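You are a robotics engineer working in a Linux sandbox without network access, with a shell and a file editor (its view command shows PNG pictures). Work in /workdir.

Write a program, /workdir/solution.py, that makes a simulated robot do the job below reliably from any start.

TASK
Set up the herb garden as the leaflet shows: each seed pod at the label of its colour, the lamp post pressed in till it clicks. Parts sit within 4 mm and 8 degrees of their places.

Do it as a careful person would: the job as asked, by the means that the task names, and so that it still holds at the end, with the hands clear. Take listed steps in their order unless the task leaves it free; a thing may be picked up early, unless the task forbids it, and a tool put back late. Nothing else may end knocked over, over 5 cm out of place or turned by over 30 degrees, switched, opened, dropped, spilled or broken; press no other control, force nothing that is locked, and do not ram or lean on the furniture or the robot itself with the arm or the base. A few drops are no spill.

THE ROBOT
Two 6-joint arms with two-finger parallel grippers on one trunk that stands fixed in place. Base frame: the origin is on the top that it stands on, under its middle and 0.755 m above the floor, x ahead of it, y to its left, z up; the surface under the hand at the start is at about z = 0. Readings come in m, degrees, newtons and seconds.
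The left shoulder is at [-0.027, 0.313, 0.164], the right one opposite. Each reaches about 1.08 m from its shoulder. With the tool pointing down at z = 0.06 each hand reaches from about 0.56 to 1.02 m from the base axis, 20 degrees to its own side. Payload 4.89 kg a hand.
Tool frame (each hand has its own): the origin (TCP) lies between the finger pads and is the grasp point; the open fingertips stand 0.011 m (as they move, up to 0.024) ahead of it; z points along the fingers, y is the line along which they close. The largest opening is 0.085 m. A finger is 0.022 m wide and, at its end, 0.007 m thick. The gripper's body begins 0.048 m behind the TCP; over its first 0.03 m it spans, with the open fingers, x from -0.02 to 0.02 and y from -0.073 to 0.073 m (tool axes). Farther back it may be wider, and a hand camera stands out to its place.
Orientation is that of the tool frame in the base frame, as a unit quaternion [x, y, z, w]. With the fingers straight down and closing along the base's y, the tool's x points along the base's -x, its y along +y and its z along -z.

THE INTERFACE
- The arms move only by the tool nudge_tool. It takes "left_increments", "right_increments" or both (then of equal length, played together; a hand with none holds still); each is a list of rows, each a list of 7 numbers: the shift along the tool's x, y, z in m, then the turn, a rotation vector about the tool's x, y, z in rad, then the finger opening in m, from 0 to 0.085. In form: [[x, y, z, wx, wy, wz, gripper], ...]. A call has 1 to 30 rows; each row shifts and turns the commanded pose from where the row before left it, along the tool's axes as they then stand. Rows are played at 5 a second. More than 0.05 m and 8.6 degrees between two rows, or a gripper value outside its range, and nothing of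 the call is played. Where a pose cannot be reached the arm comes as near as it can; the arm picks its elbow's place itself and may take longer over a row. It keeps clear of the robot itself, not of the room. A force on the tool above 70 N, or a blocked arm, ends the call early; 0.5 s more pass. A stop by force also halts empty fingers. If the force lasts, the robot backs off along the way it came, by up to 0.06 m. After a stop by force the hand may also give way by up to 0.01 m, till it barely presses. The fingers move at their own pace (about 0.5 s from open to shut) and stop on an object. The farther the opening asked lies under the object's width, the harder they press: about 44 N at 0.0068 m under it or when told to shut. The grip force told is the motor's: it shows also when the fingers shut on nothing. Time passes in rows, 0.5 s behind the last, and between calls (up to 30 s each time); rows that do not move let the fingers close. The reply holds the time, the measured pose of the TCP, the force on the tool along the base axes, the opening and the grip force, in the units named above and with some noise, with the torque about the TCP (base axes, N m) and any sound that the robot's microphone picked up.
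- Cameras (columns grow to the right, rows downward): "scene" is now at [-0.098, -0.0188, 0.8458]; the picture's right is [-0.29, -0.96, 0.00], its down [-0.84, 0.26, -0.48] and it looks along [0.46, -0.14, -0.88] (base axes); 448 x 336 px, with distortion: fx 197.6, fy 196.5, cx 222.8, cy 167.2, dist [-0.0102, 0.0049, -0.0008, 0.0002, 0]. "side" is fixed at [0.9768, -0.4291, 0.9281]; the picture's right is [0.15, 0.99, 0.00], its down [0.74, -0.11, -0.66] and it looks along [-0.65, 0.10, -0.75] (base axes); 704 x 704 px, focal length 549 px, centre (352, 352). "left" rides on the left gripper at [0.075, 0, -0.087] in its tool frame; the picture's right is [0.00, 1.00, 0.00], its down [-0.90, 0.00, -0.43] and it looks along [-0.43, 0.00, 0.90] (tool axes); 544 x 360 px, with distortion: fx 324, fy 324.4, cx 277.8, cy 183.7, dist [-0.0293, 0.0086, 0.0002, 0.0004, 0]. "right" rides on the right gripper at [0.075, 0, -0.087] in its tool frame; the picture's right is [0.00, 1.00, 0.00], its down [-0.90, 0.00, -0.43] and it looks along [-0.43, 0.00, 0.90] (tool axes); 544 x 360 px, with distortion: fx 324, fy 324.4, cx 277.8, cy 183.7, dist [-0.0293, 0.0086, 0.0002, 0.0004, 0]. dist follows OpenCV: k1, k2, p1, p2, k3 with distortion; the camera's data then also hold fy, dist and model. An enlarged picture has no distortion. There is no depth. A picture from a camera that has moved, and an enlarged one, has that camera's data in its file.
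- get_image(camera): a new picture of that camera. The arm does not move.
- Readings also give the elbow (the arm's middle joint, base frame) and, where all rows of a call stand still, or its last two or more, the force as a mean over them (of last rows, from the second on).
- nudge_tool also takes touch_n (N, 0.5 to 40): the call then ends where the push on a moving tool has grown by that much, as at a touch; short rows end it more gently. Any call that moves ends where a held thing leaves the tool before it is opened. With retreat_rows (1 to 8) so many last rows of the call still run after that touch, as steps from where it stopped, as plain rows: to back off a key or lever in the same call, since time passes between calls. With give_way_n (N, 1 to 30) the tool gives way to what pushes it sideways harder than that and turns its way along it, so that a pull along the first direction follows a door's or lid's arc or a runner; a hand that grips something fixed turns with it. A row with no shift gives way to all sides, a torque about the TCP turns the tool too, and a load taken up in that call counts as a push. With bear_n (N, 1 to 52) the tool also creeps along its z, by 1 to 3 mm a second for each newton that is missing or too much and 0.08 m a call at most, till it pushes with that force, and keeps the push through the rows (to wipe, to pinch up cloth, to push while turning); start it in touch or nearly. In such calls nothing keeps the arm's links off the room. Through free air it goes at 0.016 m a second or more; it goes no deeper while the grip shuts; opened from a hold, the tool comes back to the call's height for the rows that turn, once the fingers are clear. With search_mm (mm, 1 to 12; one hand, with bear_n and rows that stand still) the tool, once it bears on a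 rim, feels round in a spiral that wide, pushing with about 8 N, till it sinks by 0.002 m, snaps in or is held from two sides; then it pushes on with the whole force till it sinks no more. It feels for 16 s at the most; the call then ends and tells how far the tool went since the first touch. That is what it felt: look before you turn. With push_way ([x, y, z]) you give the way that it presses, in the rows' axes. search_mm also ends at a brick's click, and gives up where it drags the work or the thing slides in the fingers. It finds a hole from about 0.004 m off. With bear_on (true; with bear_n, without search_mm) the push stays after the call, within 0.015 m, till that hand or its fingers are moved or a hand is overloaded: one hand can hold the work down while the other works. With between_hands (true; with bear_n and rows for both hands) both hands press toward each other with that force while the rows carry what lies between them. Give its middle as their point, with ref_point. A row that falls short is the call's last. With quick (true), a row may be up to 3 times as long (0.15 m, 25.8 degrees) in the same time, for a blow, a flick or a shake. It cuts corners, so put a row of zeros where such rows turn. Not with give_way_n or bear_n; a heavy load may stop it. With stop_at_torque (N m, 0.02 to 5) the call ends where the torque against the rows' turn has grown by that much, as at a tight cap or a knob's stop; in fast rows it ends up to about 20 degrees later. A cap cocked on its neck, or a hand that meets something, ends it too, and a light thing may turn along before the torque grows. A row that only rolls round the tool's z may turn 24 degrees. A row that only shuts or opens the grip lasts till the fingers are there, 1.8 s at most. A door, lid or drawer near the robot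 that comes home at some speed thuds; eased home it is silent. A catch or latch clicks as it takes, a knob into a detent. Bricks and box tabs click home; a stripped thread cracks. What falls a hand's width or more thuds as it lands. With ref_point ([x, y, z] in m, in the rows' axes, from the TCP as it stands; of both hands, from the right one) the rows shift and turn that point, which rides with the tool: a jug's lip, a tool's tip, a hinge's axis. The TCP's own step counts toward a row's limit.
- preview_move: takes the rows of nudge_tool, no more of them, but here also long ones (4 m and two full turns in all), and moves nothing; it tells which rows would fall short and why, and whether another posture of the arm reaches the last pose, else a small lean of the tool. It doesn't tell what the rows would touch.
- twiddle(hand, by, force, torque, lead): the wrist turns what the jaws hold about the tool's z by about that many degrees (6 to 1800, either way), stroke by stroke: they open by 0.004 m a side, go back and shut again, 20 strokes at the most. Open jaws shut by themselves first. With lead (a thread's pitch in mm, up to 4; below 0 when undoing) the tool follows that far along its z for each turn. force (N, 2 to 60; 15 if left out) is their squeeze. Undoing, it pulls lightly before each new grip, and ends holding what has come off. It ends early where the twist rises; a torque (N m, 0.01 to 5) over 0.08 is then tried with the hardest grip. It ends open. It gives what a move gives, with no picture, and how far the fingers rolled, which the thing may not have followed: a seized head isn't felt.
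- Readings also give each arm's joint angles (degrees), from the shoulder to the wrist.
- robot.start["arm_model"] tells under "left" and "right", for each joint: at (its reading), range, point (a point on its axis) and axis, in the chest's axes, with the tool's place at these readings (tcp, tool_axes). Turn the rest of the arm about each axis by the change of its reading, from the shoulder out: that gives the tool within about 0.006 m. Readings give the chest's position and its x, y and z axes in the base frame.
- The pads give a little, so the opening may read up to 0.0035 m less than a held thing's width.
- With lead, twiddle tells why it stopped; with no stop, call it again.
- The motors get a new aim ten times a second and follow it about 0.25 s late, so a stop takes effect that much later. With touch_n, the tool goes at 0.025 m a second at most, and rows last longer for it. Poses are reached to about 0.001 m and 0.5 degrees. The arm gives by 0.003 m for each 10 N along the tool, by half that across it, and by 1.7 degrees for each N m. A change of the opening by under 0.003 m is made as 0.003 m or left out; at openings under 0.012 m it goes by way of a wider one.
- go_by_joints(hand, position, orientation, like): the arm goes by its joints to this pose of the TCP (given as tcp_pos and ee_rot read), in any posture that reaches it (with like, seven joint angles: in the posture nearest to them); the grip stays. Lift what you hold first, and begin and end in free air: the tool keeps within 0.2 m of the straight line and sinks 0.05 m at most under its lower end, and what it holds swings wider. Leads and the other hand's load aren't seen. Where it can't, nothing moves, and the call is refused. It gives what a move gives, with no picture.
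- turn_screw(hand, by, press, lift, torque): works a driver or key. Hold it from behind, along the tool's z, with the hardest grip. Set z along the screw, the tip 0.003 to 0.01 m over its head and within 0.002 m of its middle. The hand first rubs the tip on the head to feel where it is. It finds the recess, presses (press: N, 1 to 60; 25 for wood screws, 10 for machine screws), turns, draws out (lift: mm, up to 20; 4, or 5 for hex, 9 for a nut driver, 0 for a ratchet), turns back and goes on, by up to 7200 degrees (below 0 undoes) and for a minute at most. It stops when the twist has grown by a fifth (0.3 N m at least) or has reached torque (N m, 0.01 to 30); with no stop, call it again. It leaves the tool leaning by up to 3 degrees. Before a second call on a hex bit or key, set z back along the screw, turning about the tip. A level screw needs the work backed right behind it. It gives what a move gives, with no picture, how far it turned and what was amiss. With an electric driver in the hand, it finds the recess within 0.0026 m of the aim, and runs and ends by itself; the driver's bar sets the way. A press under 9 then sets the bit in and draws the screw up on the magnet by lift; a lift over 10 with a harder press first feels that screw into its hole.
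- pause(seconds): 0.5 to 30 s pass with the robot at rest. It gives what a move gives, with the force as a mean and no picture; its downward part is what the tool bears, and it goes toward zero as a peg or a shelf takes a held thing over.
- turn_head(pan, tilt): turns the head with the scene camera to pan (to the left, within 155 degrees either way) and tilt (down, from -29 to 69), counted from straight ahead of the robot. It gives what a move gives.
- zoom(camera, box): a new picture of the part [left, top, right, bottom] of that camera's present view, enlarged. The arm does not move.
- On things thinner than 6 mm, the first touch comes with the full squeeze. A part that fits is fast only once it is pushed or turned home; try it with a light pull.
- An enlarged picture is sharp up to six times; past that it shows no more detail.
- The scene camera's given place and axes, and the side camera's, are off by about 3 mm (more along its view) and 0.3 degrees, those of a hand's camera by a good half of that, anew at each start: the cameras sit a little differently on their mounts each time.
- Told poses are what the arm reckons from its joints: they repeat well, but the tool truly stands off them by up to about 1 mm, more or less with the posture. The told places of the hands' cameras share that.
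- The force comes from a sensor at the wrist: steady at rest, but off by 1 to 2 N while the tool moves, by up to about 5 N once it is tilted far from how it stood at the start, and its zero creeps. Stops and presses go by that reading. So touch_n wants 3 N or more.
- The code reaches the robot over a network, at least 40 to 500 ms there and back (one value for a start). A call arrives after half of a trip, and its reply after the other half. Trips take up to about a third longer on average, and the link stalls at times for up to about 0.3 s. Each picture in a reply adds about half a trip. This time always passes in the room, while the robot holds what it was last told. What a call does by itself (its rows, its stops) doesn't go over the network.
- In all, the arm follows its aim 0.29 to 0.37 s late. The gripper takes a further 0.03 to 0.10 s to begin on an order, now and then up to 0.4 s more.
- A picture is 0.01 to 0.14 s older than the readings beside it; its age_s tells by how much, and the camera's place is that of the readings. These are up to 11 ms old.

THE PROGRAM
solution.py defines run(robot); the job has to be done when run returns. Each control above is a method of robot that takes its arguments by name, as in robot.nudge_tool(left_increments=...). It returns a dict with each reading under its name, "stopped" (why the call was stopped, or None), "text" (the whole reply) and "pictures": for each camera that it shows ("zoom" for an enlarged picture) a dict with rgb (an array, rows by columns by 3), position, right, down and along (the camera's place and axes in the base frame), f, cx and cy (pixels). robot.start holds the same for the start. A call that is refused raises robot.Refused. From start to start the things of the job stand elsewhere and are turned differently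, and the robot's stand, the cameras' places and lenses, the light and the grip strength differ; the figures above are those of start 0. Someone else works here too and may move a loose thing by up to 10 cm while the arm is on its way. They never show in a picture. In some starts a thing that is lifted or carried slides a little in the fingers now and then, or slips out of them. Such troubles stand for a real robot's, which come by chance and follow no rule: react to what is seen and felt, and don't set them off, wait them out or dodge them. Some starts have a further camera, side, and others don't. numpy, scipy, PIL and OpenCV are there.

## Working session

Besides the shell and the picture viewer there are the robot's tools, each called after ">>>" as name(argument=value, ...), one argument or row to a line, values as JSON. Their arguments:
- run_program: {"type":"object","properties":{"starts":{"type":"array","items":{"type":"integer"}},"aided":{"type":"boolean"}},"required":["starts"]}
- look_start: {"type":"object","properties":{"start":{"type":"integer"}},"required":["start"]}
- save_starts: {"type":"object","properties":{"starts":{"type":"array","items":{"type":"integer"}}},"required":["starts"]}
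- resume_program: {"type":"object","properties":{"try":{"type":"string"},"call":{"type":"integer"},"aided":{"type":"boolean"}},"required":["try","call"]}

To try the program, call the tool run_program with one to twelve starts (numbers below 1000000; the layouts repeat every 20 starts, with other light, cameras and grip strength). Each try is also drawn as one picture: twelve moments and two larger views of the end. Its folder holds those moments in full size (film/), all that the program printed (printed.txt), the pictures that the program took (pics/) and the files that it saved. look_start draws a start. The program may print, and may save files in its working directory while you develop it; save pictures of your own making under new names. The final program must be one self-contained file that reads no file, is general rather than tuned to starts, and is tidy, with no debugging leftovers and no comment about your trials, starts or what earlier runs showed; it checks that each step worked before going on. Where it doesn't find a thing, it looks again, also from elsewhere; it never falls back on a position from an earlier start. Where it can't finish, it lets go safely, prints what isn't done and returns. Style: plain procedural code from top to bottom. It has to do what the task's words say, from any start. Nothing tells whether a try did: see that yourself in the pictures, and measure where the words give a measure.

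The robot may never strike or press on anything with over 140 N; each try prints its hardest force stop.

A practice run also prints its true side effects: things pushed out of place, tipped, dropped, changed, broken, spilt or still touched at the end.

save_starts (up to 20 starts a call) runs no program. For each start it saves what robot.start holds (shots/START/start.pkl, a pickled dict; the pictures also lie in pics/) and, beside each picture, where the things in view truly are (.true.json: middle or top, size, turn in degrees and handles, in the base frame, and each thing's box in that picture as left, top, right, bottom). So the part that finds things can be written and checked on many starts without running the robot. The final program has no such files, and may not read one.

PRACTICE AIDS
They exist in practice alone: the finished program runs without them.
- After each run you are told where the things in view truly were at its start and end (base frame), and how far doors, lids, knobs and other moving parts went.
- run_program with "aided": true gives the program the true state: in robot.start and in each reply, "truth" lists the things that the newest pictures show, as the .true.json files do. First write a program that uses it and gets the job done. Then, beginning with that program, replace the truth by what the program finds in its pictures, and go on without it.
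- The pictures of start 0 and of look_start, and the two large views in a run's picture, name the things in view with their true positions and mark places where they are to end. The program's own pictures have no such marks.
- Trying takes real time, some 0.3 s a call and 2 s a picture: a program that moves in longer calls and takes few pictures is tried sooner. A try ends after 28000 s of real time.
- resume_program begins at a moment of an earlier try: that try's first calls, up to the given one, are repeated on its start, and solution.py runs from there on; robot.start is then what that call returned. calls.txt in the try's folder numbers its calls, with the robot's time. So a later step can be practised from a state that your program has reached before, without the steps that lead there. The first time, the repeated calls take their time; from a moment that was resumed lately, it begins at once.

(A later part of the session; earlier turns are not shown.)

```bash
cd /workdir && cat runs/016_start0/log.txt | cut -c1-260
```

```text
circulator
  . cal left [-1.25 -0.54 -0.15 -0.06 -0.13 -0.03] [ 2.31 -0.13  0.02 -0.   -0.    0.08] 0.22 4 (v4 t26)
  . seen dec(376,231)0.90 lam(376,87)0.98 pos(501,67)0.56 gau(316,67)0.47 cir(251,68)0.66 (v5 t30)
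  . plan circulator at [250.58  67.69   6.42] cost -12.06 tilts 0.02 0.0 turns 132.19 50.13 (v5 t30)
  . hover circulator [250.65  67.08   5.66] moved [ 0.07 -0.61 -0.77 -0.02  0.01 -0.23] 0.97 (v6 t42)
  . grip 9.9 43.4 [0.55 0.07 0.16 0.01 0.15 0.21] [0.1, 0.6, 0.2] (v6 t48)
  . way [56.32 56.32 81.32 81.32] (v6 t48)
  . in hand [-0.17  0.11  0.06  0.    0.01  1.93] 0.3 0.31 (v7 t53)
  . garden [-0.27  0.   -0.03 -0.04  0.    0.01] 0.73 (v7 t53)
  . in hand [ 0.26 -0.37  0.09  0.04  0.12 -2.12] 0.38 0.38 (v8 t55)
  . mark pen [ 0.27 -0.34 -0.02  0.    0.   -0.04] 0.74 (v8 t55)
  .   at 3.8 [0.09 0.45 4.24 0.25 0.08 0.16] [0.2, 0.8, -0.1] (v8 t60)
    [left t=62] [307.1 -62.4  61.2] [0.2, 0.3, 0.1] stopped in row 7 (left hand): TOUCH
  .   at -3 [ 0.5   0.43 -0.06  0.14 -0.04  0.16] [0.2, 0.3, 0.1] (v8 t62)
  . check [ 0.27  0.3  -0.04  0.04  0.01 -0.01] 0.79 (v9 t67)
  CP circulator t=67.3
deck
  . seen dec(376,231)0.95 lam(375,87)1.00 pos(501,66)0.55 gau(315,68)0.52 (v10 t72)
  . plan deck at [375.73 230.75   5.75] cost -11.28 tilts 0.04 0.0 turns 1.45 148.57 (v10 t72)
  . hover deck [375.33 231.49   6.18] moved [ 0.4  -0.74  0.42  0.03  0.01  0.08] 0.97 (v11 t84)
  . grip 17.9 43.8 [-0.41  0.57  0.05  0.23  0.04 -0.29] [0.5, -0.3, -0.4] (v11 t89)
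  . way [ 47.17  47.17  97.17  97.17 197.17 197.17  97.17  97.17] (v11 t89)
  . in hand [-0.14  0.34  0.06  0.02  0.2  -0.14] 0.29 0.3 (v12 t100)
  . garden [-0.    0.02 -0.    0.    0.    0.07] 0.59 (v12 t100)
    [left t=106] [ 276.4 -158.3  110.2] [0.2, 0.6, -1.8] stopped in row 5 (left hand): TOUCH
  .   at 2 [ 1.05 -0.32  3.68 -0.14 -0.74  0.08] [0.2, 0.6, -1.8] (v12 t106)
  . way [84. 84.] (v12 t106)
  . in hand [ 0.13  0.3  -0.03  0.16  0.08  0.01] 0.28 0.28 (v13 t108)
  . garden [-0.   -0.25 -0.    0.    0.    0.  ] 0.53 (v13 t108)
  .   at 2 [-0.07  0.33  2.07  0.2  -0.33  0.07] [0.4, 0.6, -1.9] (v13 t114)
    [left t=115] [ 276.8 -157.2  105.5] [0.1, 0.5, -1.3] stopped in row 5 (left hand): TOUCH
  .   at -3 [-0.18  0.23 -0.73  0.2  -0.33  0.07] [0.1, 0.5, -1.3] (v13 t115)
  . check [-0.23  0.06 -0.67 -0.01 -0.09  0.08] 0.81 (v14 t120)
  CP deck t=119.8
gauge
  . seen lam(376,87)1.00 pos(501,66)0.59 gau(316,67)0.52 (v15 t125)
  . plan gauge at [315.79  67.5    6.03] cost -7.63 tilts 0.0 0.09 turns 66.09 75.0 (v15 t125)
  . hover gauge [314.92  66.85   7.28] moved [-0.87 -0.65  1.25 -0.   -0.03 -0.  ] 0.69 (v16 t133)
  . grip 18.2 43.6 [ 0.39  0.27  0.   -0.16  0.01 -0.03] [0.1, 0.3, 0.0] (v16 t139)
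  . way [ 53.71  53.71 103.71 103.71] (v16 t139)
  . in hand [ 0.06 -0.08  0.05  0.13 -0.26  0.  ] 0.63 0.64 (v17 t145)
  . garden [ 0.19 -0.1  -0.06  0.02  0.05  0.02] 0.78 (v17 t145)
  . in hand [ 0.07 -0.21  0.31  0.14 -0.62  0.  ] 0.79 0.79 (v18 t147)
  . mark deck [ 0.34  0.24 -0.16 -0.    0.06 -0.03] 0.91 (v18 t147)
  .   at 46 [ 0.14  0.16 45.48  0.02 -0.16 -0.27] [0.5, 0.8, 0.4] (v18 t152)
  .   at 12.31 [ 0.14  0.18 12.58  0.02 -0.16 -0.27] [0.8, 0.4, 0.0] (v18 t154)
  . check [-0.07  0.36 -0.03  0.01 -0.01  0.02] 0.79 (v19 t159)
  CP gauge t=159.1
basket 1
  . cal right [-0.01  1.17  1.83  0.09  0.03  0.06] [ 0.3  -0.12 -0.05  0.    0.   -0.23] 0.19 4 (v23 t188)
  . seen bas(440,-380)0.89 bas(504,-381)0.86 bas(376,-380)0.75 bas(311,-379)0.74 bas(247,-379)0.65 pod(503,-466)0.88 pod(439,-465)0.86 pod(375,-464)0.83 pod(247,-464)0.72 pod(312,-464)0.61 dom(247,-549)0.71 dom(311,-550)0.58 dom(375,-550)0.54 dom(503,-551)0.51
  . plan basket at [ 503.59 -380.54    5.99] cost -9.01 tilts 0.01 0.09 turns 12.4 -35.42 (v24 t193)
  . hover basket [ 502.84 -379.94    7.55] moved [-0.74  0.6   1.56  0.    0.01 -0.  ] 0.88 (v25 t198)
  . grip 42.9 25.6 [ 0.47  0.04  0.15 -0.35  0.12 -0.12] [-1.1, 0.5, 1.0] (v25 t204)
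  . way [40.62 40.62 65.62 65.62 90.62 90.62] (v25 t204)
  . in hand [-0.37  0.14 -0.39  0.02 -0.37 -0.  ] 0.63 0.65 (v26 t212)
  . garden [-0.21 -0.11  0.13  0.04  0.09 -0.04] 0.83 (v26 t212)
  .   at 30 [-0.12  0.16 29.8  -0.04 -0.28 -0.05] [-0.9, -0.3, 0.5] (v26 t217)
  .   at 14.13 [ 0.09  0.47 15.1  -0.04 -0.28 -0.05] [-0.9, -0.4, -0.1] (v26 t218)
  . check [ 0.62  0.77  0.54 -0.   -0.03  0.04] 0.74 (v27 t223)
  CP basket 1 t=223.1
basket 2
  . seen bas(440,-380)0.89 bas(376,-380)0.77 bas(311,-379)0.73 bas(247,-379)0.65 pod(503,-465)0.88 pod(440,-465)0.86 pod(376,-465)0.81 pod(247,-464)0.70 pod(312,-465)0.63 dom(311,-549)0.66 dom(247,-549)0.64 dom(375,-550)0.54 dom(503,-551)0.48 dom(439,-551)0.46
  . plan basket at [ 439.68 -380.05    6.2 ] cost -8.66 tilts 0.0 0.09 turns 14.51 -74.11 (v28 t228)
  . hover basket [ 438.99 -379.79    7.46] moved [-0.7   0.26  1.26 -0.01 -0.01 -0.  ] 0.85 (v29 t233)
  . grip 42.9 25.5 [ 0.05 -0.12  0.05  0.11  0.03  0.23] [-1.0, 0.1, 0.7] (v29 t238)
  . way [40.76 40.76 65.76 65.76 90.76 90.76] (v29 t238)
  . in hand [ 0.11  0.29 -0.29  0.01 -0.24  0.  ] 0.64 0.7 (v30 t245)
  . garden [ 0.34  0.11  0.07  0.01  0.1  -0.08] 0.93 (v30 t245)
  .   at 30 [-0.24 -0.1  30.41  0.19  0.04  0.33] [-0.8, 0.0, 0.6] (v30 t250)
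  .   at 13.89 [-0.29 -0.09 13.31  0.08 -0.    0.33] [-0.8, 0.4, 0.9] (v30 t252)
  . check [ 0.68 -1.02  0.56  0.   -0.02  0.03] 0.78 (v31 t256)
  CP basket 2 t=256.5
basket 3
  . seen bas(311,-379)0.76 bas(376,-380)0.75 bas(247,-379)0.64 pod(375,-465)0.90 pod(503,-465)0.89 pod(439,-465)0.82 pod(247,-464)0.73 pod(312,-465)0.58 dom(247,-549)0.73 dom(311,-550)0.58 dom(375,-550)0.54 dom(439,-550)0.46 dom(503,-551)0.46 (v32 t262)
  . plan basket at [ 375.54 -379.73    6.38] cost -8.66 tilts 0.01 0.09 turns -12.39 -66.55 (v32 t262)
  . hover basket [ 374.98 -379.86    7.55] moved [-0.56 -0.13  1.17  0.01 -0.   -0.  ] 0.81 (v33 t266)
  . grip 42.6 25.4 [-0.72  0.03 -0.49  0.11 -0.    0.02] [-0.6, 0.0, 0.6] (v33 t272)
  . way [ 54.02  54.02  79.02  79.02 104.02 104.02] (v33 t272)
  . in hand [ 0.09  0.29 -0.52 -0.03 -0.08  0.  ] 0.57 0.63 (v34 t278)
  . garden [ 0.2   0.08  0.02  0.02  0.03 -0.05] 0.94 (v34 t278)
  .   at 30 [-0.17  0.09 30.31  0.12  0.23 -0.19] [-0.6, 0.5, 1.1] (v34 t283)
  .   at 13.54 [ 0.17 -0.01 13.31  0.12  0.23 -0.19] [-0.6, -0.2, 0.6] (v34 t285)
  . check [ 1.07  0.44  0.38 -0.01 -0.01  0.01] 0.76 (v35 t290)
  CP basket 3 t=289.5
basket 4
  . seen bas(311,-380)0.69 bas(247,-379)0.63 pod(503,-466)0.90 pod(375,-465)0.88 pod(439,-465)0.86 pod(247,-465)0.70 pod(312,-465)0.65 dom(247,-549)0.68 dom(311,-550)0.61 dom(439,-551)0.54 dom(375,-550)0.53 (v36 t294)
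  . plan basket at [ 311.47 -379.56    6.24] cost -7.31 tilts 10.0 10.07 turns 31.64 28.71 (v36 t294)
  . hover basket [ 311.   -379.6     7.39] moved [-0.47 -0.04  1.15 -0.   -0.01 -0.  ] 0.84 (v37 t299)
  . grip 41.0 16.9 [-0.06 -0.29  0.5  -0.27 -0.15  0.1 ] [-0.2, -0.8, 1.0] (v37 t304)
  . way [ 54.16  54.16  79.16  79.16 104.16 104.16] (v37 t304)
  . in hand [-0.36  0.22 -0.46  0.03 -0.05  0.02] 0.44 0.51 (v38 t310)
  . garden [-0.62  0.04  0.08 -0.02 -0.06  0.29] 0.95 (v38 t310)
  .   at 30 [ 0.25  0.43 30.22  0.08  0.04  0.11] [-0.5, -0.7, 0.7] (v38 t315)
  .   at 14.38 [ 0.39  0.26 14.02  0.08  0.04  0.11] [0.0, -0.4, 0.9] (v38 t317)
  . check [ 0.79  0.14  0.41  0.   -0.02  0.02] 0.84 (v39 t322)
  CP basket 4 t=321.6
basket 5
  . seen bas(247,-379)0.61 pod(503,-465)0.90 pod(439,-465)0.83 pod(375,-464)0.83 pod(247,-464)0.74 pod(312,-464)0.70 dom(247,-548)0.68 dom(311,-549)0.64 dom(439,-550)0.52 dom(375,-550)0.49 dom(503,-550)0.49 (v40 t325)
  . plan basket at [ 247.22 -379.      5.96] cost -5.88 tilts 19.99 19.94 turns 1.19 -36.48 (v40 t325)
  . hover basket [ 247.48 -380.08    7.15] moved [ 0.26 -1.07  1.19  0.   -0.    0.  ] 0.79 (v41 t330)
  . grip 42.6 24.9 [ 0.45 -0.24 -0.35  0.22  0.    0.06] [-1.3, -0.3, 1.2] (v41 t336)
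  . way [40.92 40.92 65.92 65.92 90.92 90.92] (v41 t336)
  . in hand [ 0.55  0.2  -0.48  0.01 -0.08  0.01] 0.6 0.62 (v42 t341)
  . garden [ 0.7   0.65 -0.    0.    0.01 -0.18] 0.89 (v42 t341)
  .   at 30 [-0.73  0.43 29.96  0.17 -0.17 -0.19] [-0.9, -0.8, 1.0] (v42 t346)
  .   at 13.67 [-0.3   0.35 13.96  0.17 -0.17 -0.19] [-0.6, -0.2, 1.9] (v42 t348)
  . check [-0.11 -1.23  0.32  0.    0.01 -0.01] 0.88 (v43 t353)
  CP basket 5 t=352.8
pod 1
  . garden [-0.14 -0.91  0.01  0.    0.02  0.07] 0.92 (v44 t356)
  . labels [ 110.86   50.23    6.69 -136.9   -78.63] (v44 t356)
  . seen pod(503,-466)0.90 pod(439,-465)0.87 pod(375,-465)0.87 pod(247,-464)0.73 pod(311,-465)0.66 dom(247,-549)0.68 dom(311,-550)0.62 dom(375,-550)0.59 dom(439,-551)0.47 dom(503,-551)0.46 (v45 t361)
  . plan pod at [ 439.39 -465.      6.17] cost -8.42 tilts 0.01 0.09 turns 27.26 -35.42 (v45 t361)
  . hover pod [ 439.13 -464.6     7.36] moved [-0.26  0.4   1.19  0.03  0.07 -0.01] 0.98 (v46 t364)
  . grip 24.7 25.5 [-0.31 -0.09  0.14 -0.07 -0.32 -0.08] [-0.6, -0.4, 1.1] (v46 t370)
  . way [ 51.91  51.91  76.91  76.91 101.91 101.91] (v46 t370)
  . in hand [ 0.13  0.15 -0.12 -0.01 -0.02  0.  ] 0.73 0.76 (v47 t379)
  . garden [-0.35 -0.21  0.05  0.01  0.04  0.08] 0.96 (v47 t379)
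  .   at 39 [-0.05 -0.06 39.44 -0.09  0.06  0.19] [-0.8, 0.0, 0.7] (v47 t384)
  .   at 12.82 [ 0.74 -0.24 13.24 -0.09  0.06  0.19] [-0.4, -0.1, 0.3] (v47 t386)
  . check [-0.05  0.32 -0.08 -0.    0.01 -0.01] 0.9 (v48 t391)
  CP pod 1 t=390.8
pod 2
  . seen pod(503,-466)0.86 pod(375,-464)0.86 pod(247,-464)0.73 pod(311,-465)0.65 dom(375,-550)0.60 dom(247,-549)0.60 dom(311,-550)0.57 dom(503,-551)0.50 dom(439,-550)0.48 (v49 t396)
  . plan pod at [ 246.66 -464.29    6.06] cost -5.68 tilts 20.0 20.01 turns 38.03 -23.91 (v49 t396)
  . hover pod [ 247.26 -464.88    9.42] moved [ 0.6  -0.59  3.35 -0.    0.05 -0.01] 0.94 (v50 t400)
  . grip 24.7 25.6 [ 0.13  0.42 -0.46  0.04  0.02 -0.33] [-0.6, -0.6, 1.5] (v50 t405)
  . way [ 29.14  29.14  54.14  54.14  79.14  79.14 104.14 104.14] (v50 t405)
  . in hand [-0.17  0.4  -0.05 -0.01  0.16 -0.01] 0.47 0.59 (v51 t415)
  . garden [-0.11  0.59  0.06 -0.02  0.02 -0.06] 0.95 (v51 t415)
  .   at 39 [-0.4   0.6  39.6  -0.09  0.3   0.07] [-0.1, -0.5, 1.5] (v51 t420)
  .   at 11.99 [ 0.02  0.89 11.55  0.14 -0.4   0.14] [0.1, -0.7, 0.9] (v51 t422)
  . check [ 0.45 -0.91 -0.07  0.    0.   -0.  ] 0.77 (v52 t426)
  CP pod 2 t=426.5
pod 3
  . seen pod(503,-465)0.89 pod(376,-464)0.87 pod(312,-465)0.54 dom(311,-549)0.71 dom(247,-549)0.70 dom(375,-550)0.53 (v53 t431)
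  . plan pod at [ 503.49 -465.45    6.25] cost -8.42 tilts 0.01 0.09 turns 23.32 -21.46 (v53 t431)
  . hover pod [ 503.05 -464.77    7.55] moved [-0.44  0.69  1.3   0.02  0.06  0.01] 1.0 (v54 t435)
  . grip 24.7 25.5 [ 0.66 -0.61  0.47 -0.08  0.26  0.3 ] [-0.6, -0.4, 1.6] (v54 t440)
  . way [ 54.01  54.01  79.01  79.01 104.01 104.01] (v54 t440)
  . in hand [ 0.16  0.28 -0.17 -0.05  0.25 -0.  ] 0.76 0.77 (v55 t448)
  . garden [ 0.21 -0.31  0.09  0.06 -0.   -0.14] 0.9 (v55 t448)
  .   at 39 [ 0.03 -0.58 39.63 -0.06 -0.25 -0.03] [0.0, -0.7, 0.8] (v55 t453)
  .   at 13.14 [ 0.03 -0.74 13.43 -0.06 -0.25 -0.03] [-0.3, -0.1, 1.4] (v55 t455)
  . check [ 1.51  0.22  0.07 -0.   -0.    0.01] 0.87 (v56 t460)
  CP pod 3 t=460.3
pod 4
  . seen pod(375,-464)0.88 pod(311,-464)0.61 dom(246,-549)0.66 dom(375,-550)0.61 dom(311,-549)0.56 dom(503,-550)0.55 dom(439,-550)0.49 (v57 t465)
  . plan pod at [ 375.24 -464.24    5.92] cost -8.43 tilts 0.01 0.09 turns 32.85 -12.6 (v57 t465)
  . hover pod [ 374.99 -464.8     7.75] moved [-0.25 -0.56  1.83  0.04  0.04  0.  ] 1.0 (v58 t469)
  . grip 24.7 25.4 [ 0.34  0.05  0.18  0.29 -0.07 -0.37] [-0.3, -0.2, 1.0] (v58 t474)
  . way [ 52.2  52.2  77.2  77.2 102.2 102.2] (v58 t474)
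  . in hand [ 0.26  0.59 -0.11  0.11  0.13 -0.  ] 0.74 0.74 (v59 t481)
  . garden [-0.11  0.2   0.06 -0.01 -0.01  0.18] 0.95 (v59 t481)
  .   at 39 [ 0.58 -0.18 39.3   0.27 -0.04 -0.19] [-0.5, -0.3, 0.7] (v59 t486)
  .   at 12.82 [ 0.49  0.07 12.5   0.27 -0.04 -0.19] [-1.2, 0.0, 0.6] (v59 t488)
  . check [ 1.21  0.29  0.02  0.01  0.   -0.01] 0.85 (v60 t492)
  CP pod 4 t=492.5
pod 5
  . seen pod(312,-464)0.70 dom(247,-549)0.67 dom(311,-549)0.65 dom(375,-550)0.62 dom(439,-550)0.54 (v61 t496)
  . plan pod at [ 311.51 -464.17    5.78] cost -8.42 tilts 0.0 0.09 turns 41.57 -2.1 (v61 t496)
  . hover pod [ 310.99 -464.58    7.45] moved [-0.52 -0.41  1.67  0.05  0.06  0.  ] 0.99 (v62 t500)
  . grip 24.7 25.3 [-0.13 -0.36  0.08  0.08  0.15 -0.25] [-0.2, -0.6, 1.5] (v62 t506)
  . way [ 52.21  52.21  77.21  77.21 102.21 102.21] (v62 t506)
  . in hand [-0.26 -0.21 -0.24  0.03  0.23 -0.  ] 0.78 0.78 (v63 t512)
  . garden [ 0.35  0.35  0.05  0.01 -0.02 -0.1 ] 0.97 (v63 t512)
  .   at 39 [ 0.33  0.54 39.35 -0.09 -0.26  0.03] [-0.7, -0.3, 0.4] (v63 t517)
  .   at 12.84 [ 0.43  0.68 13.05 -0.09 -0.26  0.03] [-0.5, -0.6, 1.2] (v63 t519)
  . check [-0.01 -1.53 -0.02  0.    0.   -0.  ] 0.94 (v64 t524)
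  CP pod 5 t=523.7
dome 1
  . seen dom(247,-549)0.69 dom(375,-550)0.61 dom(311,-549)0.54 dom(503,-551)0.46 dom(439,-550)0.46 (v65 t528)
  . plan dome at [ 503.02 -550.54    5.48] cost -10.35 tilts 0.01 0.09 turns 33.26 -80.4 (v65 t528)
  . hover dome [ 503.07 -549.83    6.33] moved [ 0.05  0.71  0.85  0.   -0.01  0.  ] 0.83 (v66 t532)
  . grip 42.2 25.4 [ 0.01 -0.27  0.04  0.12  0.14 -0.01] [-0.7, -0.1, 1.5] (v66 t538)
  . way [ 39.82  39.82  89.82  89.82 114.82 114.82] (v66 t538)
  . in hand [ 0.09  0.44 -0.19  0.01 -0.01  0.  ] 0.93 0.94 (v67 t548)
  . garden [ 0.34 -0.92 -0.03  0.05  0.01  0.01] 0.89 (v67 t548)
  .   at 19 [ 0.19 -0.06 18.31 -0.07 -0.07  0.11] [-0.7, -0.2, 1.0] (v67 t553)
  .   at 4 [ 0.34 -0.27  4.21  0.08 -0.13  0.11] [-0.9, -0.3, 0.7] (v67 t554)
    [right t=556] [336.6 -44.9 109. ] [-0.5, -0.5, 1.4] stopped in row 7 (right hand): TOUCH
  .   at -3 [ 0.29  0.19  0.01 -0.03 -0.18  0.11] [-0.5, -0.5, 1.4] (v67 t556)
  . check [ 0.01  0.04  0.2   0.01 -0.02  0.03] 0.85 (v68 t561)
  CP dome 1 t=561.0
dome 2
  . seen dom(246,-549)0.73 dom(375,-550)0.59 dom(311,-549)0.58 dom(439,-550)0.47 (v69 t566)
  . plan dome at [ 438.69 -550.28    5.57] cost -10.01 tilts 0.01 0.09 turns 38.5 -119.03 (v69 t566)
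  . hover dome [ 439.25 -549.74    6.22] moved [ 0.56  0.53  0.65  0.   -0.    0.  ] 0.88 (v70 t570)
  . grip 42.2 25.7 [-0.06  0.14  0.02 -0.22 -0.11  0.  ] [-0.5, 0.4, 1.3] (v70 t576)
  . way [ 48.44  48.44  73.44  73.44  98.44  98.44 123.44 123.44] (v70 t576)
    [right t=578] [ 464.8 -450.6   73.5] [-0.1, 0.0, 0.6] stopped in row 9 (right hand): the held thing left the tool; the commanded pose is now the measured one
  . LOST (v70 t578)
  . seen dom(246,-549)0.66 dom(311,-549)0.58 dom(453,-508)0.54 dom(374,-550)0.46 (v71 t583)
  . plan dome at [ 452.72 -508.01    5.52] cost -10.02 tilts 0.02 0.09 turns 2.05 -119.03 (v71 t583)
  . hover dome [ 452.58 -507.71    6.4 ] moved [-0.14  0.3   0.88 -0.01 -0.   -0.  ] 0.77 (v72 t587)
  . grip 42.2 24.9 [-0.01  0.12  0.22  0.07 -0.1   0.02] [-0.6, -0.2, 1.5] (v72 t593)
  . way [ 48.43  48.43  73.43  73.43  98.43  98.43 123.43 123.43] (v72 t593)
  . in hand [ 0.1  -0.01 -0.29 -0.04  0.04  0.  ] 1.01 1.01 (v73 t602)
  . garden [-0.23  0.33  0.01 -0.01  0.01  0.05] 0.69 (v73 t602)
  .   at 19 [ 0.01 -0.07 19.1   0.08 -0.25 -0.13] [-0.3, -0.4, 0.8] (v73 t607)
    [right t=609] [ 338.6 -100.1  118.5] [-0.4, -0.4, 0.7] stopped in row 4 (right hand): TOUCH
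  .   at 4 [-0.02  0.42  9.7   0.16 -0.11 -0.13] [-0.4, -0.4, 0.7] (v73 t609)
  . way [123.47 123.47] (v73 t609)
  . in hand [ 0.46 -0.21  0.03 -0.04 -0.33 -0.  ] 0.79 0.94 (v74 t611)
  . garden [ 0.07 -0.37  0.   -0.    0.01 -0.03] 0.71 (v74 t611)
  .   at 19 [-0.7  -0.16 18.48  0.14  0.08 -0.1 ] [-0.5, -0.3, 1.0] (v74 t616)
  .   at 4 [-0.54  0.33  4.88  0.14  0.08 -0.1 ] [-0.8, 0.1, 0.8] (v74 t618)
    [right t=620] [ 338.2 -100.2  109.5] [-0.8, 0.2, 1.1] stopped in row 6 (right hand): TOUCH
  .   at -3 [-0.71  0.43  0.68  0.14  0.08 -0.1 ] [-0.8, 0.2, 1.1] (v74 t620)
  . check [ 0.44  0.02  0.11 -0.02 -0.02 -0.01] 0.76 (v75 t624)
  CP dome 2 t=624.1
dome 3
  . seen dom(246,-549)0.70 dom(311,-549)0.62 (v76 t629)
  . plan dome at [ 310.82 -549.45    5.79] cost -9.96 tilts 0.01 0.09 turns 55.62 -111.43 (v76 t629)
  . hover dome [ 310.92 -549.46    6.49] moved [ 0.11 -0.01  0.7   0.01 -0.02  0.01] 0.81 (v77 t634)
  . grip 42.2 25.2 [-0.56 -0.33 -0.26  0.02  0.17 -0.01] [-0.4, -0.1, 1.1] (v77 t640)
  . way [ 73.53  73.53  98.53  98.53 123.53 123.53] (v77 t640)
  . in hand [ 0.26 -0.32 -0.19 -0.08  0.12 -0.  ] 0.91 0.9 (v78 t648)
  . garden [-0.11  0.29  0.   -0.    0.01 -0.06] 0.67 (v78 t648)
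  .   at 19 [-0.68 -0.32 18.63  0.03 -0.04  0.26] [-0.5, -0.2, 1.6] (v78 t654)
  .   at 4 [-0.7  -0.22  4.43  0.03 -0.04  0.26] [-0.5, -0.4, 1.1] (v78 t655)
    [right t=657] [ 339.9 -156.5  109.4] [-1.1, -0.4, 0.6] stopped in row 6 (right hand): TOUCH
  .   at -3 [-0.5  -0.23 -0.07  0.03 -0.04  0.26] [-1.1, -0.4, 0.6] (v78 t657)
  . check [-0.5   0.2   0.13 -0.   -0.02 -0.  ] 0.89 (v79 t662)
  CP dome 3 t=661.8
dome 4
  . seen dom(247,-549)0.66 dom(375,-550)0.55 (v80 t667)
  . plan dome at [ 374.97 -549.83    5.84] cost -9.29 tilts 0.01 0.09 turns -29.46 -102.51 (v80 t667)
  . hover dome [ 375.03 -549.84    6.61] moved [ 0.06 -0.01  0.77  0.02 -0.    0.01] 0.79 (v81 t672)
  . grip 40.3 17.2 [-0.94  0.17  0.25 -0.06 -0.1   0.04] [-0.9, -0.3, 0.7] (v81 t678)
  . way [ 48.62  48.62  98.62  98.62 123.62 123.62] (v81 t678)
  . in hand [-0.25 -0.01 -0.04 -0.02  0.12  0.  ] 0.77 0.77 (v82 t684)
  . garden [ 0.07  0.14 -0.    0.01  0.    0.05] 0.69 (v82 t684)
  .   at 19 [ 0.33  0.07 19.01  0.23  0.    0.09] [-0.6, -0.1, 1.5] (v82 t690)
  .   at 4 [-0.11 -0.22  3.41  0.23  0.    0.09] [-1.2, -0.8, 0.7] (v82 t691)
    [right t=693] [ 341.7 -213.   109.3] [-1.3, -0.1, 0.8] stopped in row 6 (right hand): TOUCH
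  .   at -3 [0.21 0.03 0.11 0.13 0.06 0.09] [-1.3, -0.1, 0.8] (v82 t693)
  . check [ 0.47  0.2   0.18 -0.02 -0.    0.  ] 0.83 (v83 t698)
  CP dome 4 t=698.0
dome 5
  . seen dom(247,-549)0.63 (v84 t703)
  . plan dome at [ 246.75 -549.14    5.76] cost -8.5 tilts 9.99 9.91 turns 59.68 -83.18 (v84 t703)
  . hover dome [ 247.24 -549.5     6.37] moved [ 0.49 -0.37  0.62  0.01 -0.02 -0.  ] 0.9 (v85 t707)
  . grip 42.2 26.0 [-0.51  0.32 -0.19  0.22  0.16  0.24] [-0.8, -0.3, 1.3] (v85 t713)
  . way [ 48.71  48.71  98.71  98.71 123.71 123.71] (v85 t713)
  . in hand [0.13 0.14 0.07 0.   0.01 0.  ] 1.09 1.09 (v86 t719)
  . garden [ 0.15  0.37 -0.    0.    0.   -0.04] 0.66 (v86 t719)
  .   at 19 [ 0.01 -0.13 18.71 -0.03  0.09 -0.08] [-1.4, 0.4, 1.0] (v86 t725)
    [right t=726] [ 343.5 -270.9  120.4] [-1.7, 0.0, 0.7] stopped in row 4 (right hand): TOUCH
  .   at 4 [-0.09  0.17  9.11 -0.03  0.09 -0.08] [-1.7, 0.0, 0.7] (v86 t726)
  . way [123.71 123.71] (v86 t726)
  . in hand [-0.01  0.15  0.02  0.   -0.23  0.  ] 0.73 SLID [ 0.03  0.15 -0.29  0.34 -2.98  0.05] 1.02 (v87 t728)
  . garden [ 0.13 -0.03 -0.01  0.01  0.02  0.04] 0.66 (v87 t728)
  .   at 19 [ 0.19 -0.04 19.02  0.07 -0.06 -0.06] [-1.8, -0.1, 1.3] (v87 t733)
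    [right t=735] [ 342.9 -271.9  119.9] [-2.7, 0.4, 1.4] stopped in row 5 (right hand): TOUCH
  .   at 4 [ 0.27 -0.24  9.02  0.07 -0.06 -0.06] [-2.7, 0.4, 1.4] (v87 t735)
  . way [123.72 123.72] (v87 t735)
  . in hand [ 0.97 -0.04 -0.12 -0.03 -0.31 -0.03] 0.76 SLID [ 0.33 -0.12 -0.09  0.21 -2.83  0.04] 1.02 (v88 t737)
  . garden [ 0.21 -0.15 -0.    0.    0.   -0.06] 0.63 (v88 t737)
  .   at 19 [-0.25  0.66 19.24  0.13 -0.17 -0.02] [-2.1, -0.5, 2.0] (v88 t742)
    [right t=743] [ 343.9 -272.5  119.9] [-2.1, -0.1, 1.7] stopped in row 5 (right hand): TOUCH
  .   at 4 [-0.16  0.96  9.34  0.13 -0.17 -0.02] [-2.1, -0.1, 1.7] (v88 t743)
  . way [123.76 123.76] (v88 t743)
  . in hand [ 0.59  0.03 -0.18  0.05 -0.42  0.05] 0.98 1.0 (v89 t745)
  . garden [-0.31  0.15  0.    0.   -0.01  0.05] 0.64 (v89 t745)
  .   at 19 [ 0.2  -0.3  18.82 -0.16  0.14 -0.07] [-2.0, 0.0, 1.3] (v89 t750)
  .   at 4 [ 0.18 -0.19  3.7   0.1  -0.11  0.05] [-0.9, 0.4, 0.7] (v89 t752)
    [right t=754] [ 343.2 -273.3  110.3] [-1.5, 0.2, 1.8] stopped in row 6 (right hand): TOUCH
  .   at -3 [ 0.28  0.08  0.1   0.26 -0.11  0.03] [-1.5, 0.2, 1.8] (v89 t754)
  . check [0.59 0.03 0.15 0.02 0.01 0.03] 0.88 (v90 t758)
  CP dome 5 t=758.5
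post
  . seen lam(376,87)1.00 pos(501,66)0.60 (v91 t769)
  . plan post at [500.81  65.68   5.06] cost -12.69 tilts 0.07 0.0 turns 109.31 139.54 (v91 t769)
  . hover post [500.72  67.08   4.14] moved [ 1.38  0.24 -0.92 -0.04  0.07  6.01] 0.73 (v92 t775)
  . grip 12.2 44.4 [-0.25  0.11  0.08 -0.02 -0.02 -0.05] [0.8, 0.2, 1.2] (v92 t782)
  . way [65.68 65.68 90.68 90.68] (v92 t782)
  . in hand [-0.6  -0.15 -0.07  0.08 -0.2  -0.01] 0.28 0.3 (v93 t787)
  . garden [-0.97  2.94 -0.01  0.01 -0.01  0.39] 0.83 (v93 t787)
  . in hand [ 0.37 -0.1  -0.04 -0.15 -0.1  -0.02] 0.28 0.3 (v94 t789)
  . mark socket [ 0.69 -3.09  0.01 -0.    0.   -0.64] 0.93 (v94 t789)
  CP overpost t=788.8
  .   at 36 [ 0.25  0.15 35.78  0.05  0.04  0.22] [0.0, 0.8, -0.2] (v94 t794)
  .   at 4 [-0.59  0.12  5.18 -0.03  0.13  0.22] [0.6, 0.7, 0.4] (v94 t796)
    [left t=798] [ 395.8 -154.7  190.7] [0.1, 0.7, 1.2] stopped in row 5 (left hand): TOUCH
  .   at -3 [-0.59  0.12  1.38 -0.03  0.13  0.22] [0.1, 0.7, 1.2] (v94 t798)
  .   press 15 [-0.73 -0.09  1.08  0.13 -0.04  0.22] [-1.0, 1.9, 13.9] (v94 t800)
    [left t=803] [ 395.9 -154.4  189.6] [-2.8, 4.7, 26.1] heard: snap, thud
  .   press 25 [-0.05  0.25  0.28  0.05  0.04  0.22] [-2.8, 4.7, 26.1] (v94 t803)
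  .   press 35 [-0.78 -0.18  0.18 -0.03  0.29  0.22] [-4.1, 6.3, 36.8] (v94 t805)
  .   press 48 [ -3.3   -0.18 -27.31  -0.11   0.53   0.22] [-2.7, 1.7, 31.0] (v94 t808)
Stopped: the post did not go in. Not done: post, lamp
```

View /workdir/runs/016_start0/film.png

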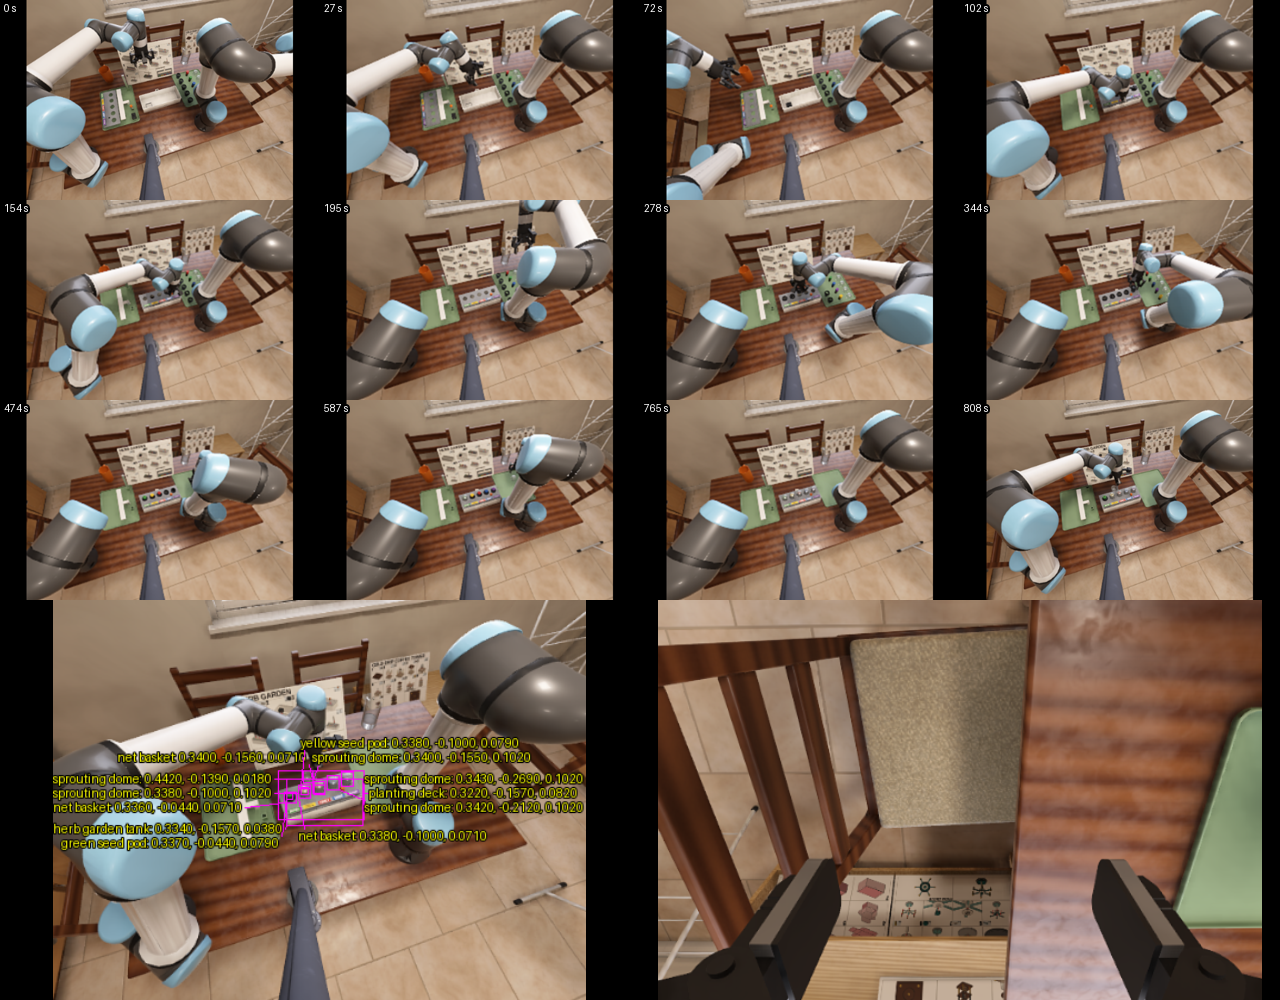

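```bash
cd /workdir && cat dev/show.py | head -40; ls runs/016_start0/pics | tail -8; python3 dev/show.py 016_start0 68,75,79,90,93,94 3 0.8 raw; for s in 3 9 10; do echo == $s; grep -n -A30 '^post' runs/016_start$s/log.txt | cut -c1-220; grep -n 'LOST\|left the tool\|SLID\|heard' runs/016_start$s/log.txt | cut -c1-200; done
```

```text
# show.py RUN views(comma) [cols] [scale] [raw] : last/best fit of each kind in each view
from off import *
view,V,L=load_run(sys.argv[1]); ims=[]; sc=float(sys.argv[4]) if len(sys.argv)>4 else 1.2
for i in map(int,sys.argv[2].split(',')):
    v=view(i); best={}
    for e in L:
        if e['view']==i and (e['kind'] not in best or e['q']>=best[e['kind']]['q']-0.03): best[e['kind']]=e
    im=overlay(v,[] if len(sys.argv)>5 else [(k,e['result'],'%s%.2f'%(k[:2],e['q']),e['others']) for k,e in best.items()],sc=sc); cv2.putText(im,'v%d t%.0f'%(i%len(V),v['reading']['time_s']),(2,14),0,0.5,(0,255,255),1); ims.append(im)
cv2.imwrite('/workdir/tmp/a.png',mont(ims,int(sys.argv[3]) if len(sys.argv)>3 else 3))
487_zoom.json
487_zoom.png
490_zoom.json
490_zoom.png
495_zoom.json
495_zoom.png
497_zoom.json
497_zoom.png
== 3
250:post
251-  . seen lam(368,106)0.99 pos(495,92)0.68 (v87 t779)
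252-  . plan post at [495.24  92.28   5.24] cost -12.76 tilts 0.08 0.0 turns 111.17 138.87 (v87 t779)
253-  . hover post [494.57  92.5    4.79] moved [ 0.2   0.67 -0.45  0.16  0.07  4.4 ] 0.76 (v88 t785)
254-  . grip 12.0 35.0 [ 0.43 -0.48 -0.62  0.05 -0.01  0.24] [0.1, 0.7, 0.5] (v88 t792)
255-  . way [65.65 65.65 90.65 90.65] (v88 t792)
256-  . in hand [ 0.29 -0.35  0.1   0.17  0.01 -0.03] 0.19 SLID [ 5.81 -0.59 -5.86 -0.28  0.81 -0.09] 0.35 (v89 t798)
257-  . garden [ 1.58  0.92 -0.01  0.01 -0.01 -1.28] 0.79 (v89 t798)
258-  . in hand [-0.13 -0.07  0.    0.09  0.03 -0.02] 0.12 SLID [-8.36 -0.6  14.5   0.01 -1.47 -0.11] 0.26 (v90 t800)
259-  . mark socket [-3.28 -2.09  0.02 -0.    0.01  1.71] 0.96 (v90 t800)
260-  CP overpost t=799.7
261-  .   at 36 [ 0.24  0.22 36.24  0.07  0.09  0.02] [0.4, 0.2, 0.5] (v90 t806)
262-    [left t=808] [ 391.3 -143.3  230.2] [0.1, 0.6, 1.2] stopped in row 4 (left hand): TOUCH
263-  .   at 4 [-0.07 -0.07 31.24  0.07  0.09  0.02] [0.1, 0.6, 1.2] (v90 t808)
264-  .   press 15 [-0.22 -0.11 31.24  0.15  0.01  0.02] [-0.8, 2.0, 16.0] (v90 t810)
265-  .   press 25 [-0.94 -0.49 31.03  0.16  0.17  0.02] [-1.0, 2.9, 24.2] (v90 t812)
266-  .   press 35 [-1.65 -0.59 20.13  0.    0.5   0.02] [-0.4, 1.9, 28.2] (v90 t815)
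267-  .   press 48 [-0.96 -1.41  2.14 -0.17  0.18  0.02] [-2.6, 5.1, 48.1] (v90 t817)
268-Stopped: the post did not go in. Not done: post, lamp
51:  . in hand [-0.93 -0.01 -0.35 -0.    0.1  -0.  ] 0.4 SLID [ 0.53  0.12 -2.56 -0.29  0.59  0.  ] 0.61 (v25 t210)
187:    [right t=601] [ 465.9 -328.1   74.1] [0.3, -0.3, -0.2] stopped in row 15 (right hand): the held thing left the tool; the commanded pose is now the measured one
188:  . LOST (v69 t601)
256:  . in hand [ 0.29 -0.35  0.1   0.17  0.01 -0.03] 0.19 SLID [ 5.81 -0.59 -5.86 -0.28  0.81 -0.09] 0.35 (v89 t798)
258:  . in hand [-0.13 -0.07  0.    0.09  0.03 -0.02] 0.12 SLID [-8.36 -0.6  14.5   0.01 -1.47 -0.11] 0.26 (v90 t800)
== 9
248:post
249-  . seen lam(377,85)0.98 pos(502,65)0.63 (v91 t800)
250-  . plan post at [501.97  64.57   4.9 ] cost -12.09 tilts 0.08 0.0 turns 110.56 56.52 (v91 t800)
251-  . hover post [500.7   66.13   4.66] moved [ 1.46  1.39 -0.24 -0.05  0.03  5.25] 0.74 (v92 t806)
252-  . grip 12.0 38.8 [ 0.33 -0.3   0.59 -0.04 -0.21 -0.07] [-0.2, 0.3, 0.1] (v92 t813)
253-  . way [ 53.06  53.06 103.06 103.06 128.06 128.06 103.06 103.06] (v92 t813)
254-  . in hand [-0.84 -0.01 -0.01  0.07 -0.08  0.  ] 0.28 0.28 (v93 t821)
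255-  . garden [-0.02  2.67 -0.02  0.01 -0.01  0.12] 0.76 (v93 t821)
256-  . in hand [ 0.23  0.27 -0.05 -0.09 -0.27  0.04] 0.28 0.3 (v94 t823)
257-  . mark socket [ 0.92 -2.06  0.02 -0.    0.   -0.14] 0.96 (v94 t823)
258-  CP overpost t=823.2
259-  .   at 36 [-0.53 -0.05 36.23  0.1   0.09 -0.09] [-0.2, -0.2, -0.5] (v94 t829)
260-  .   at 4 [-0.42  0.04  4.03  0.1   0.09 -0.09] [0.1, 0.1, -0.5] (v94 t831)
261-    [left t=833] [ 359.1 -180.2  190.5] [-0.3, 0.2, 0.5] stopped in row 5 (left hand): TOUCH
262-  .   at -3 [-0.31  0.14  1.63  0.1   0.09 -0.09] [-0.3, 0.2, 0.5] (v94 t833)
263-  .   press 15 [-0.37  0.06  1.43  0.22  0.2  -0.2 ] [-1.0, 1.6, 14.5] (v94 t835)
264-    [left t=838] [ 359.  -180.1  189. ] [-3.5, 5.4, 25.2] heard: snap
265-  .   press 25 [-0.08 -0.11  0.13 -0.02 -0.02 -0.2 ] [-3.5, 5.4, 25.2] (v94 t838)
266-  .   press 35 [ 0.63 -0.46 -7.27 -0.02 -0.13 -0.2 ] [-4.3, 5.7, 32.8] (v94 t840)
267-  .   press 48 [  1.48  -0.31 -26.86  -0.03  -0.25  -0.2 ] [-4.2, 8.9, 48.5] (v94 t843)
268-Stopped: the post did not go in. Not done: post, lamp
264:    [left t=838] [ 359.  -180.1  189. ] [-3.5, 5.4, 25.2] heard: snap
== 10
259:post
260-  . seen lam(375,87)0.99 pos(500,66)0.60 (v90 t717)
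261-  . plan post at [500.03  66.35   5.33] cost -12.28 tilts 0.04 0.0 turns 110.16 82.33 (v90 t717)
262-  . hover post [498.96  67.76   4.42] moved [ 1.31  1.19 -0.9  -0.03 -0.01  5.03] 0.7 (v91 t723)
263-  . grip 12.0 38.6 [ 0.45 -1.1  -0.61  0.04 -0.31  0.04] [0.3, 0.0, 3.5] (v91 t729)
264-  . way [ 53.01  53.01 103.01 103.01 128.01 128.01 103.01 103.01] (v91 t729)
265-  . in hand [-0.22  0.25 -0.03 -0.05  0.01  0.03] 0.28 0.3 (v92 t737)
266-  . garden [ 0.47  2.61 -0.02  0.01 -0.03 -0.36] 0.91 (v92 t737)
267-  . in hand [ 0.74  0.06 -0.07  0.01 -0.3  -0.01] 0.27 0.3 (v93 t739)
268-  . mark socket [-0.16 -1.68  0.02 -0.    0.    0.13] 0.97 (v93 t739)
269-  CP overpost t=738.7
270-  .   at 36 [ 0.23  0.46 35.88  0.19 -0.   -0.14] [0.4, -0.7, 0.7] (v93 t744)
271-  .   at 4 [ 0.28  0.78  3.98  0.19 -0.   -0.14] [-0.1, -0.6, 0.9] (v93 t746)
272-    [left t=747] [ 332.5 -202.8  191.5] [-0.1, -0.2, 1.7] stopped in row 4 (left hand): TOUCH
273-  .   at -3 [ 0.28  0.78  1.48  0.19 -0.   -0.14] [-0.1, -0.2, 1.7] (v93 t747)
274-  .   press 15 [ 0.42 -0.33  1.38  0.17 -0.12 -0.14] [-1.0, 0.7, 14.1] (v93 t750)
275-  .   press 25 [ 0.22 -0.74  1.18  0.03 -0.2  -0.14] [-1.0, 1.9, 26.4] (v93 t752)
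276-    [left t=754] [ 333.  -203.1  177.5] [-2.7, 4.0, 23.0] heard: snap
277-  .   press 35 [  1.16  -0.21 -12.52   0.03  -0.2   -0.14] [-2.7, 4.0, 23.0] (v93 t754)
278-  .   press 48 [  1.3    0.06 -28.82   0.03  -0.2   -0.14] [-3.1, 7.1, 47.0] (v93 t756)
279-Stopped: the post did not go in. Not done: post, lamp
128:  . in hand [ 0.13 -0.37  0.03  0.02  0.11  0.03] 0.47 SLID [-0.29 -0.36  0.77  0.16  1.14  0.04] 0.62 (v52 t393)
182:  . in hand [-0.31 -0.2  -0.01 -0.05  0.08  0.  ] 0.55 SLID [-0.97  0.11  0.31  0.22  5.71 -0.  ] 0.71 (v69 t529)
196:    [right t=558] [ 465.8 -383.5   73.9] [0.6, -0.4, -0.6] stopped in row 12 (right hand): the held thing left the tool; the commanded pose is now the measured one
197:  . LOST (v72 t558)
223:  . in hand [ 0.57  0.1   0.19  0.03 -0.14  0.  ] 0.62 SLID [ 0.53  0.09  0.2   0.19 -3.01  0.  ] 0.86 (v80 t623)
276:    [left t=754] [ 333.  -203.1  177.5] [-2.7, 4.0, 23.0] heard: snap
```

```bash
cd /workdir && for s in 1 6; do echo == $s; grep -A60 '^deck' runs/016_start$s/log.txt | cut -c1-220; done
```

```text
== 1
deck
  . seen dec(375,231)0.96 lam(375,88)0.99 pos(500,67)0.62 gau(315,68)0.58 (v10 t94)
  . plan deck at [374.93 231.44   5.63] cost -10.82 tilts 0.05 0.0 turns 1.37 -91.23 (v10 t94)
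  . hover deck [374.44 231.94   6.02] moved [ 0.49 -0.5   0.39  0.03  0.02  0.07] 0.95 (v11 t106)
  . grip 18.0 35.7 [-0.55 -0.19 -0.67 -0.21 -0.15 -0.06] [-0.8, 0.8, 0.9] (v11 t112)
  . way [ 47.26  47.26 197.26 197.26  97.26  97.26] (v11 t112)
  . in hand [ 0.19  0.86 -0.07 -0.01 -0.13 -0.07] 0.3 0.3 (v12 t123)
  . garden [ 0.   -0.09 -0.    0.   -0.    0.05] 0.45 (v12 t123)
    [left t=142] [ 328.2 -297.8  354.2] [17.8, 29.7, -16.9] the right upper arm leant on something, up to 55 N | hardest press of base, trunk or arm so far: 51 N
    [left t=148] [ 428.4 -170.7  363.1] [-0.3, -0.2, -2.9] the right upper arm leant on something, up to 33 N | hardest press of base, trunk or arm so far: 51 N
    [left t=155] [ 213.9 -169.3  360.4] [-0.2, -0.1, -2.8] hardest press of base, trunk or arm so far: 51 N
Stopped: the tank was not found. Not done: deck, gauge, basket 1, basket 2, basket 3, basket 4, basket 5, pod 1, pod 2, pod 3, pod 4, pod 5, dome 1, dome 2, dome 3, dome 4, dome 5, post, lamp
== 6
deck
  . seen dec(376,231)0.96 lam(376,87)1.00 pos(501,66)0.60 gau(318,42)0.60 (v10 t69)
  . plan deck at [376.39 230.84   5.81] cost -10.62 tilts 0.06 0.0 turns 1.26 -119.41 (v10 t69)
  . hover deck [375.07 231.59   6.69] moved [ 1.33 -0.75  0.88  0.02  0.01  0.05] 0.97 (v11 t80)
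  . grip 17.9 29.6 [-0.05  0.    0.13 -0.12  0.03 -0.1 ] [-0.5, 0.6, -0.5] (v11 t85)
  . way [ 47.12  47.12 197.12 197.12  97.12  97.12] (v11 t85)
  . in hand [ 0.98  0.3  -0.11 -0.01  0.34  0.08] 0.28 0.28 (v12 t97)
  . garden [-0.   -0.2  -0.    0.    0.   -0.46] 0.47 (v12 t97)
  . way [323.06 323.06 148.06 148.06 123.06 123.06  98.06  98.06] (v15 t115)
  . in hand [-0.73  0.21  0.37 -0.25  0.44 -0.37] 0.24 0.29 (v16 t129)
  . garden [-0.    0.02 -0.    0.    0.   -0.09] 0.45 (v16 t129)
  . way [322.45 322.45 147.45 147.45 122.45 122.45  97.45  97.45] (v19 t147)
  . in hand [-1.57 -0.12 -0.25  0.24  0.18  0.07] 0.2 SLID [-1.88  0.24  1.67  1.9   2.1   0.28] 0.28 (v20 t162)
  . garden [ 0.    0.34 -0.    0.    0.   -0.05] 0.47 (v20 t162)
Stopped: the deck did not go in. Not done: deck, gauge, basket 1, basket 2, basket 3, basket 4, basket 5, pod 1, pod 2, pod 3, pod 4, pod 5, dome 1, dome 2, dome 3, dome 4, dome 5, post, lamp
```

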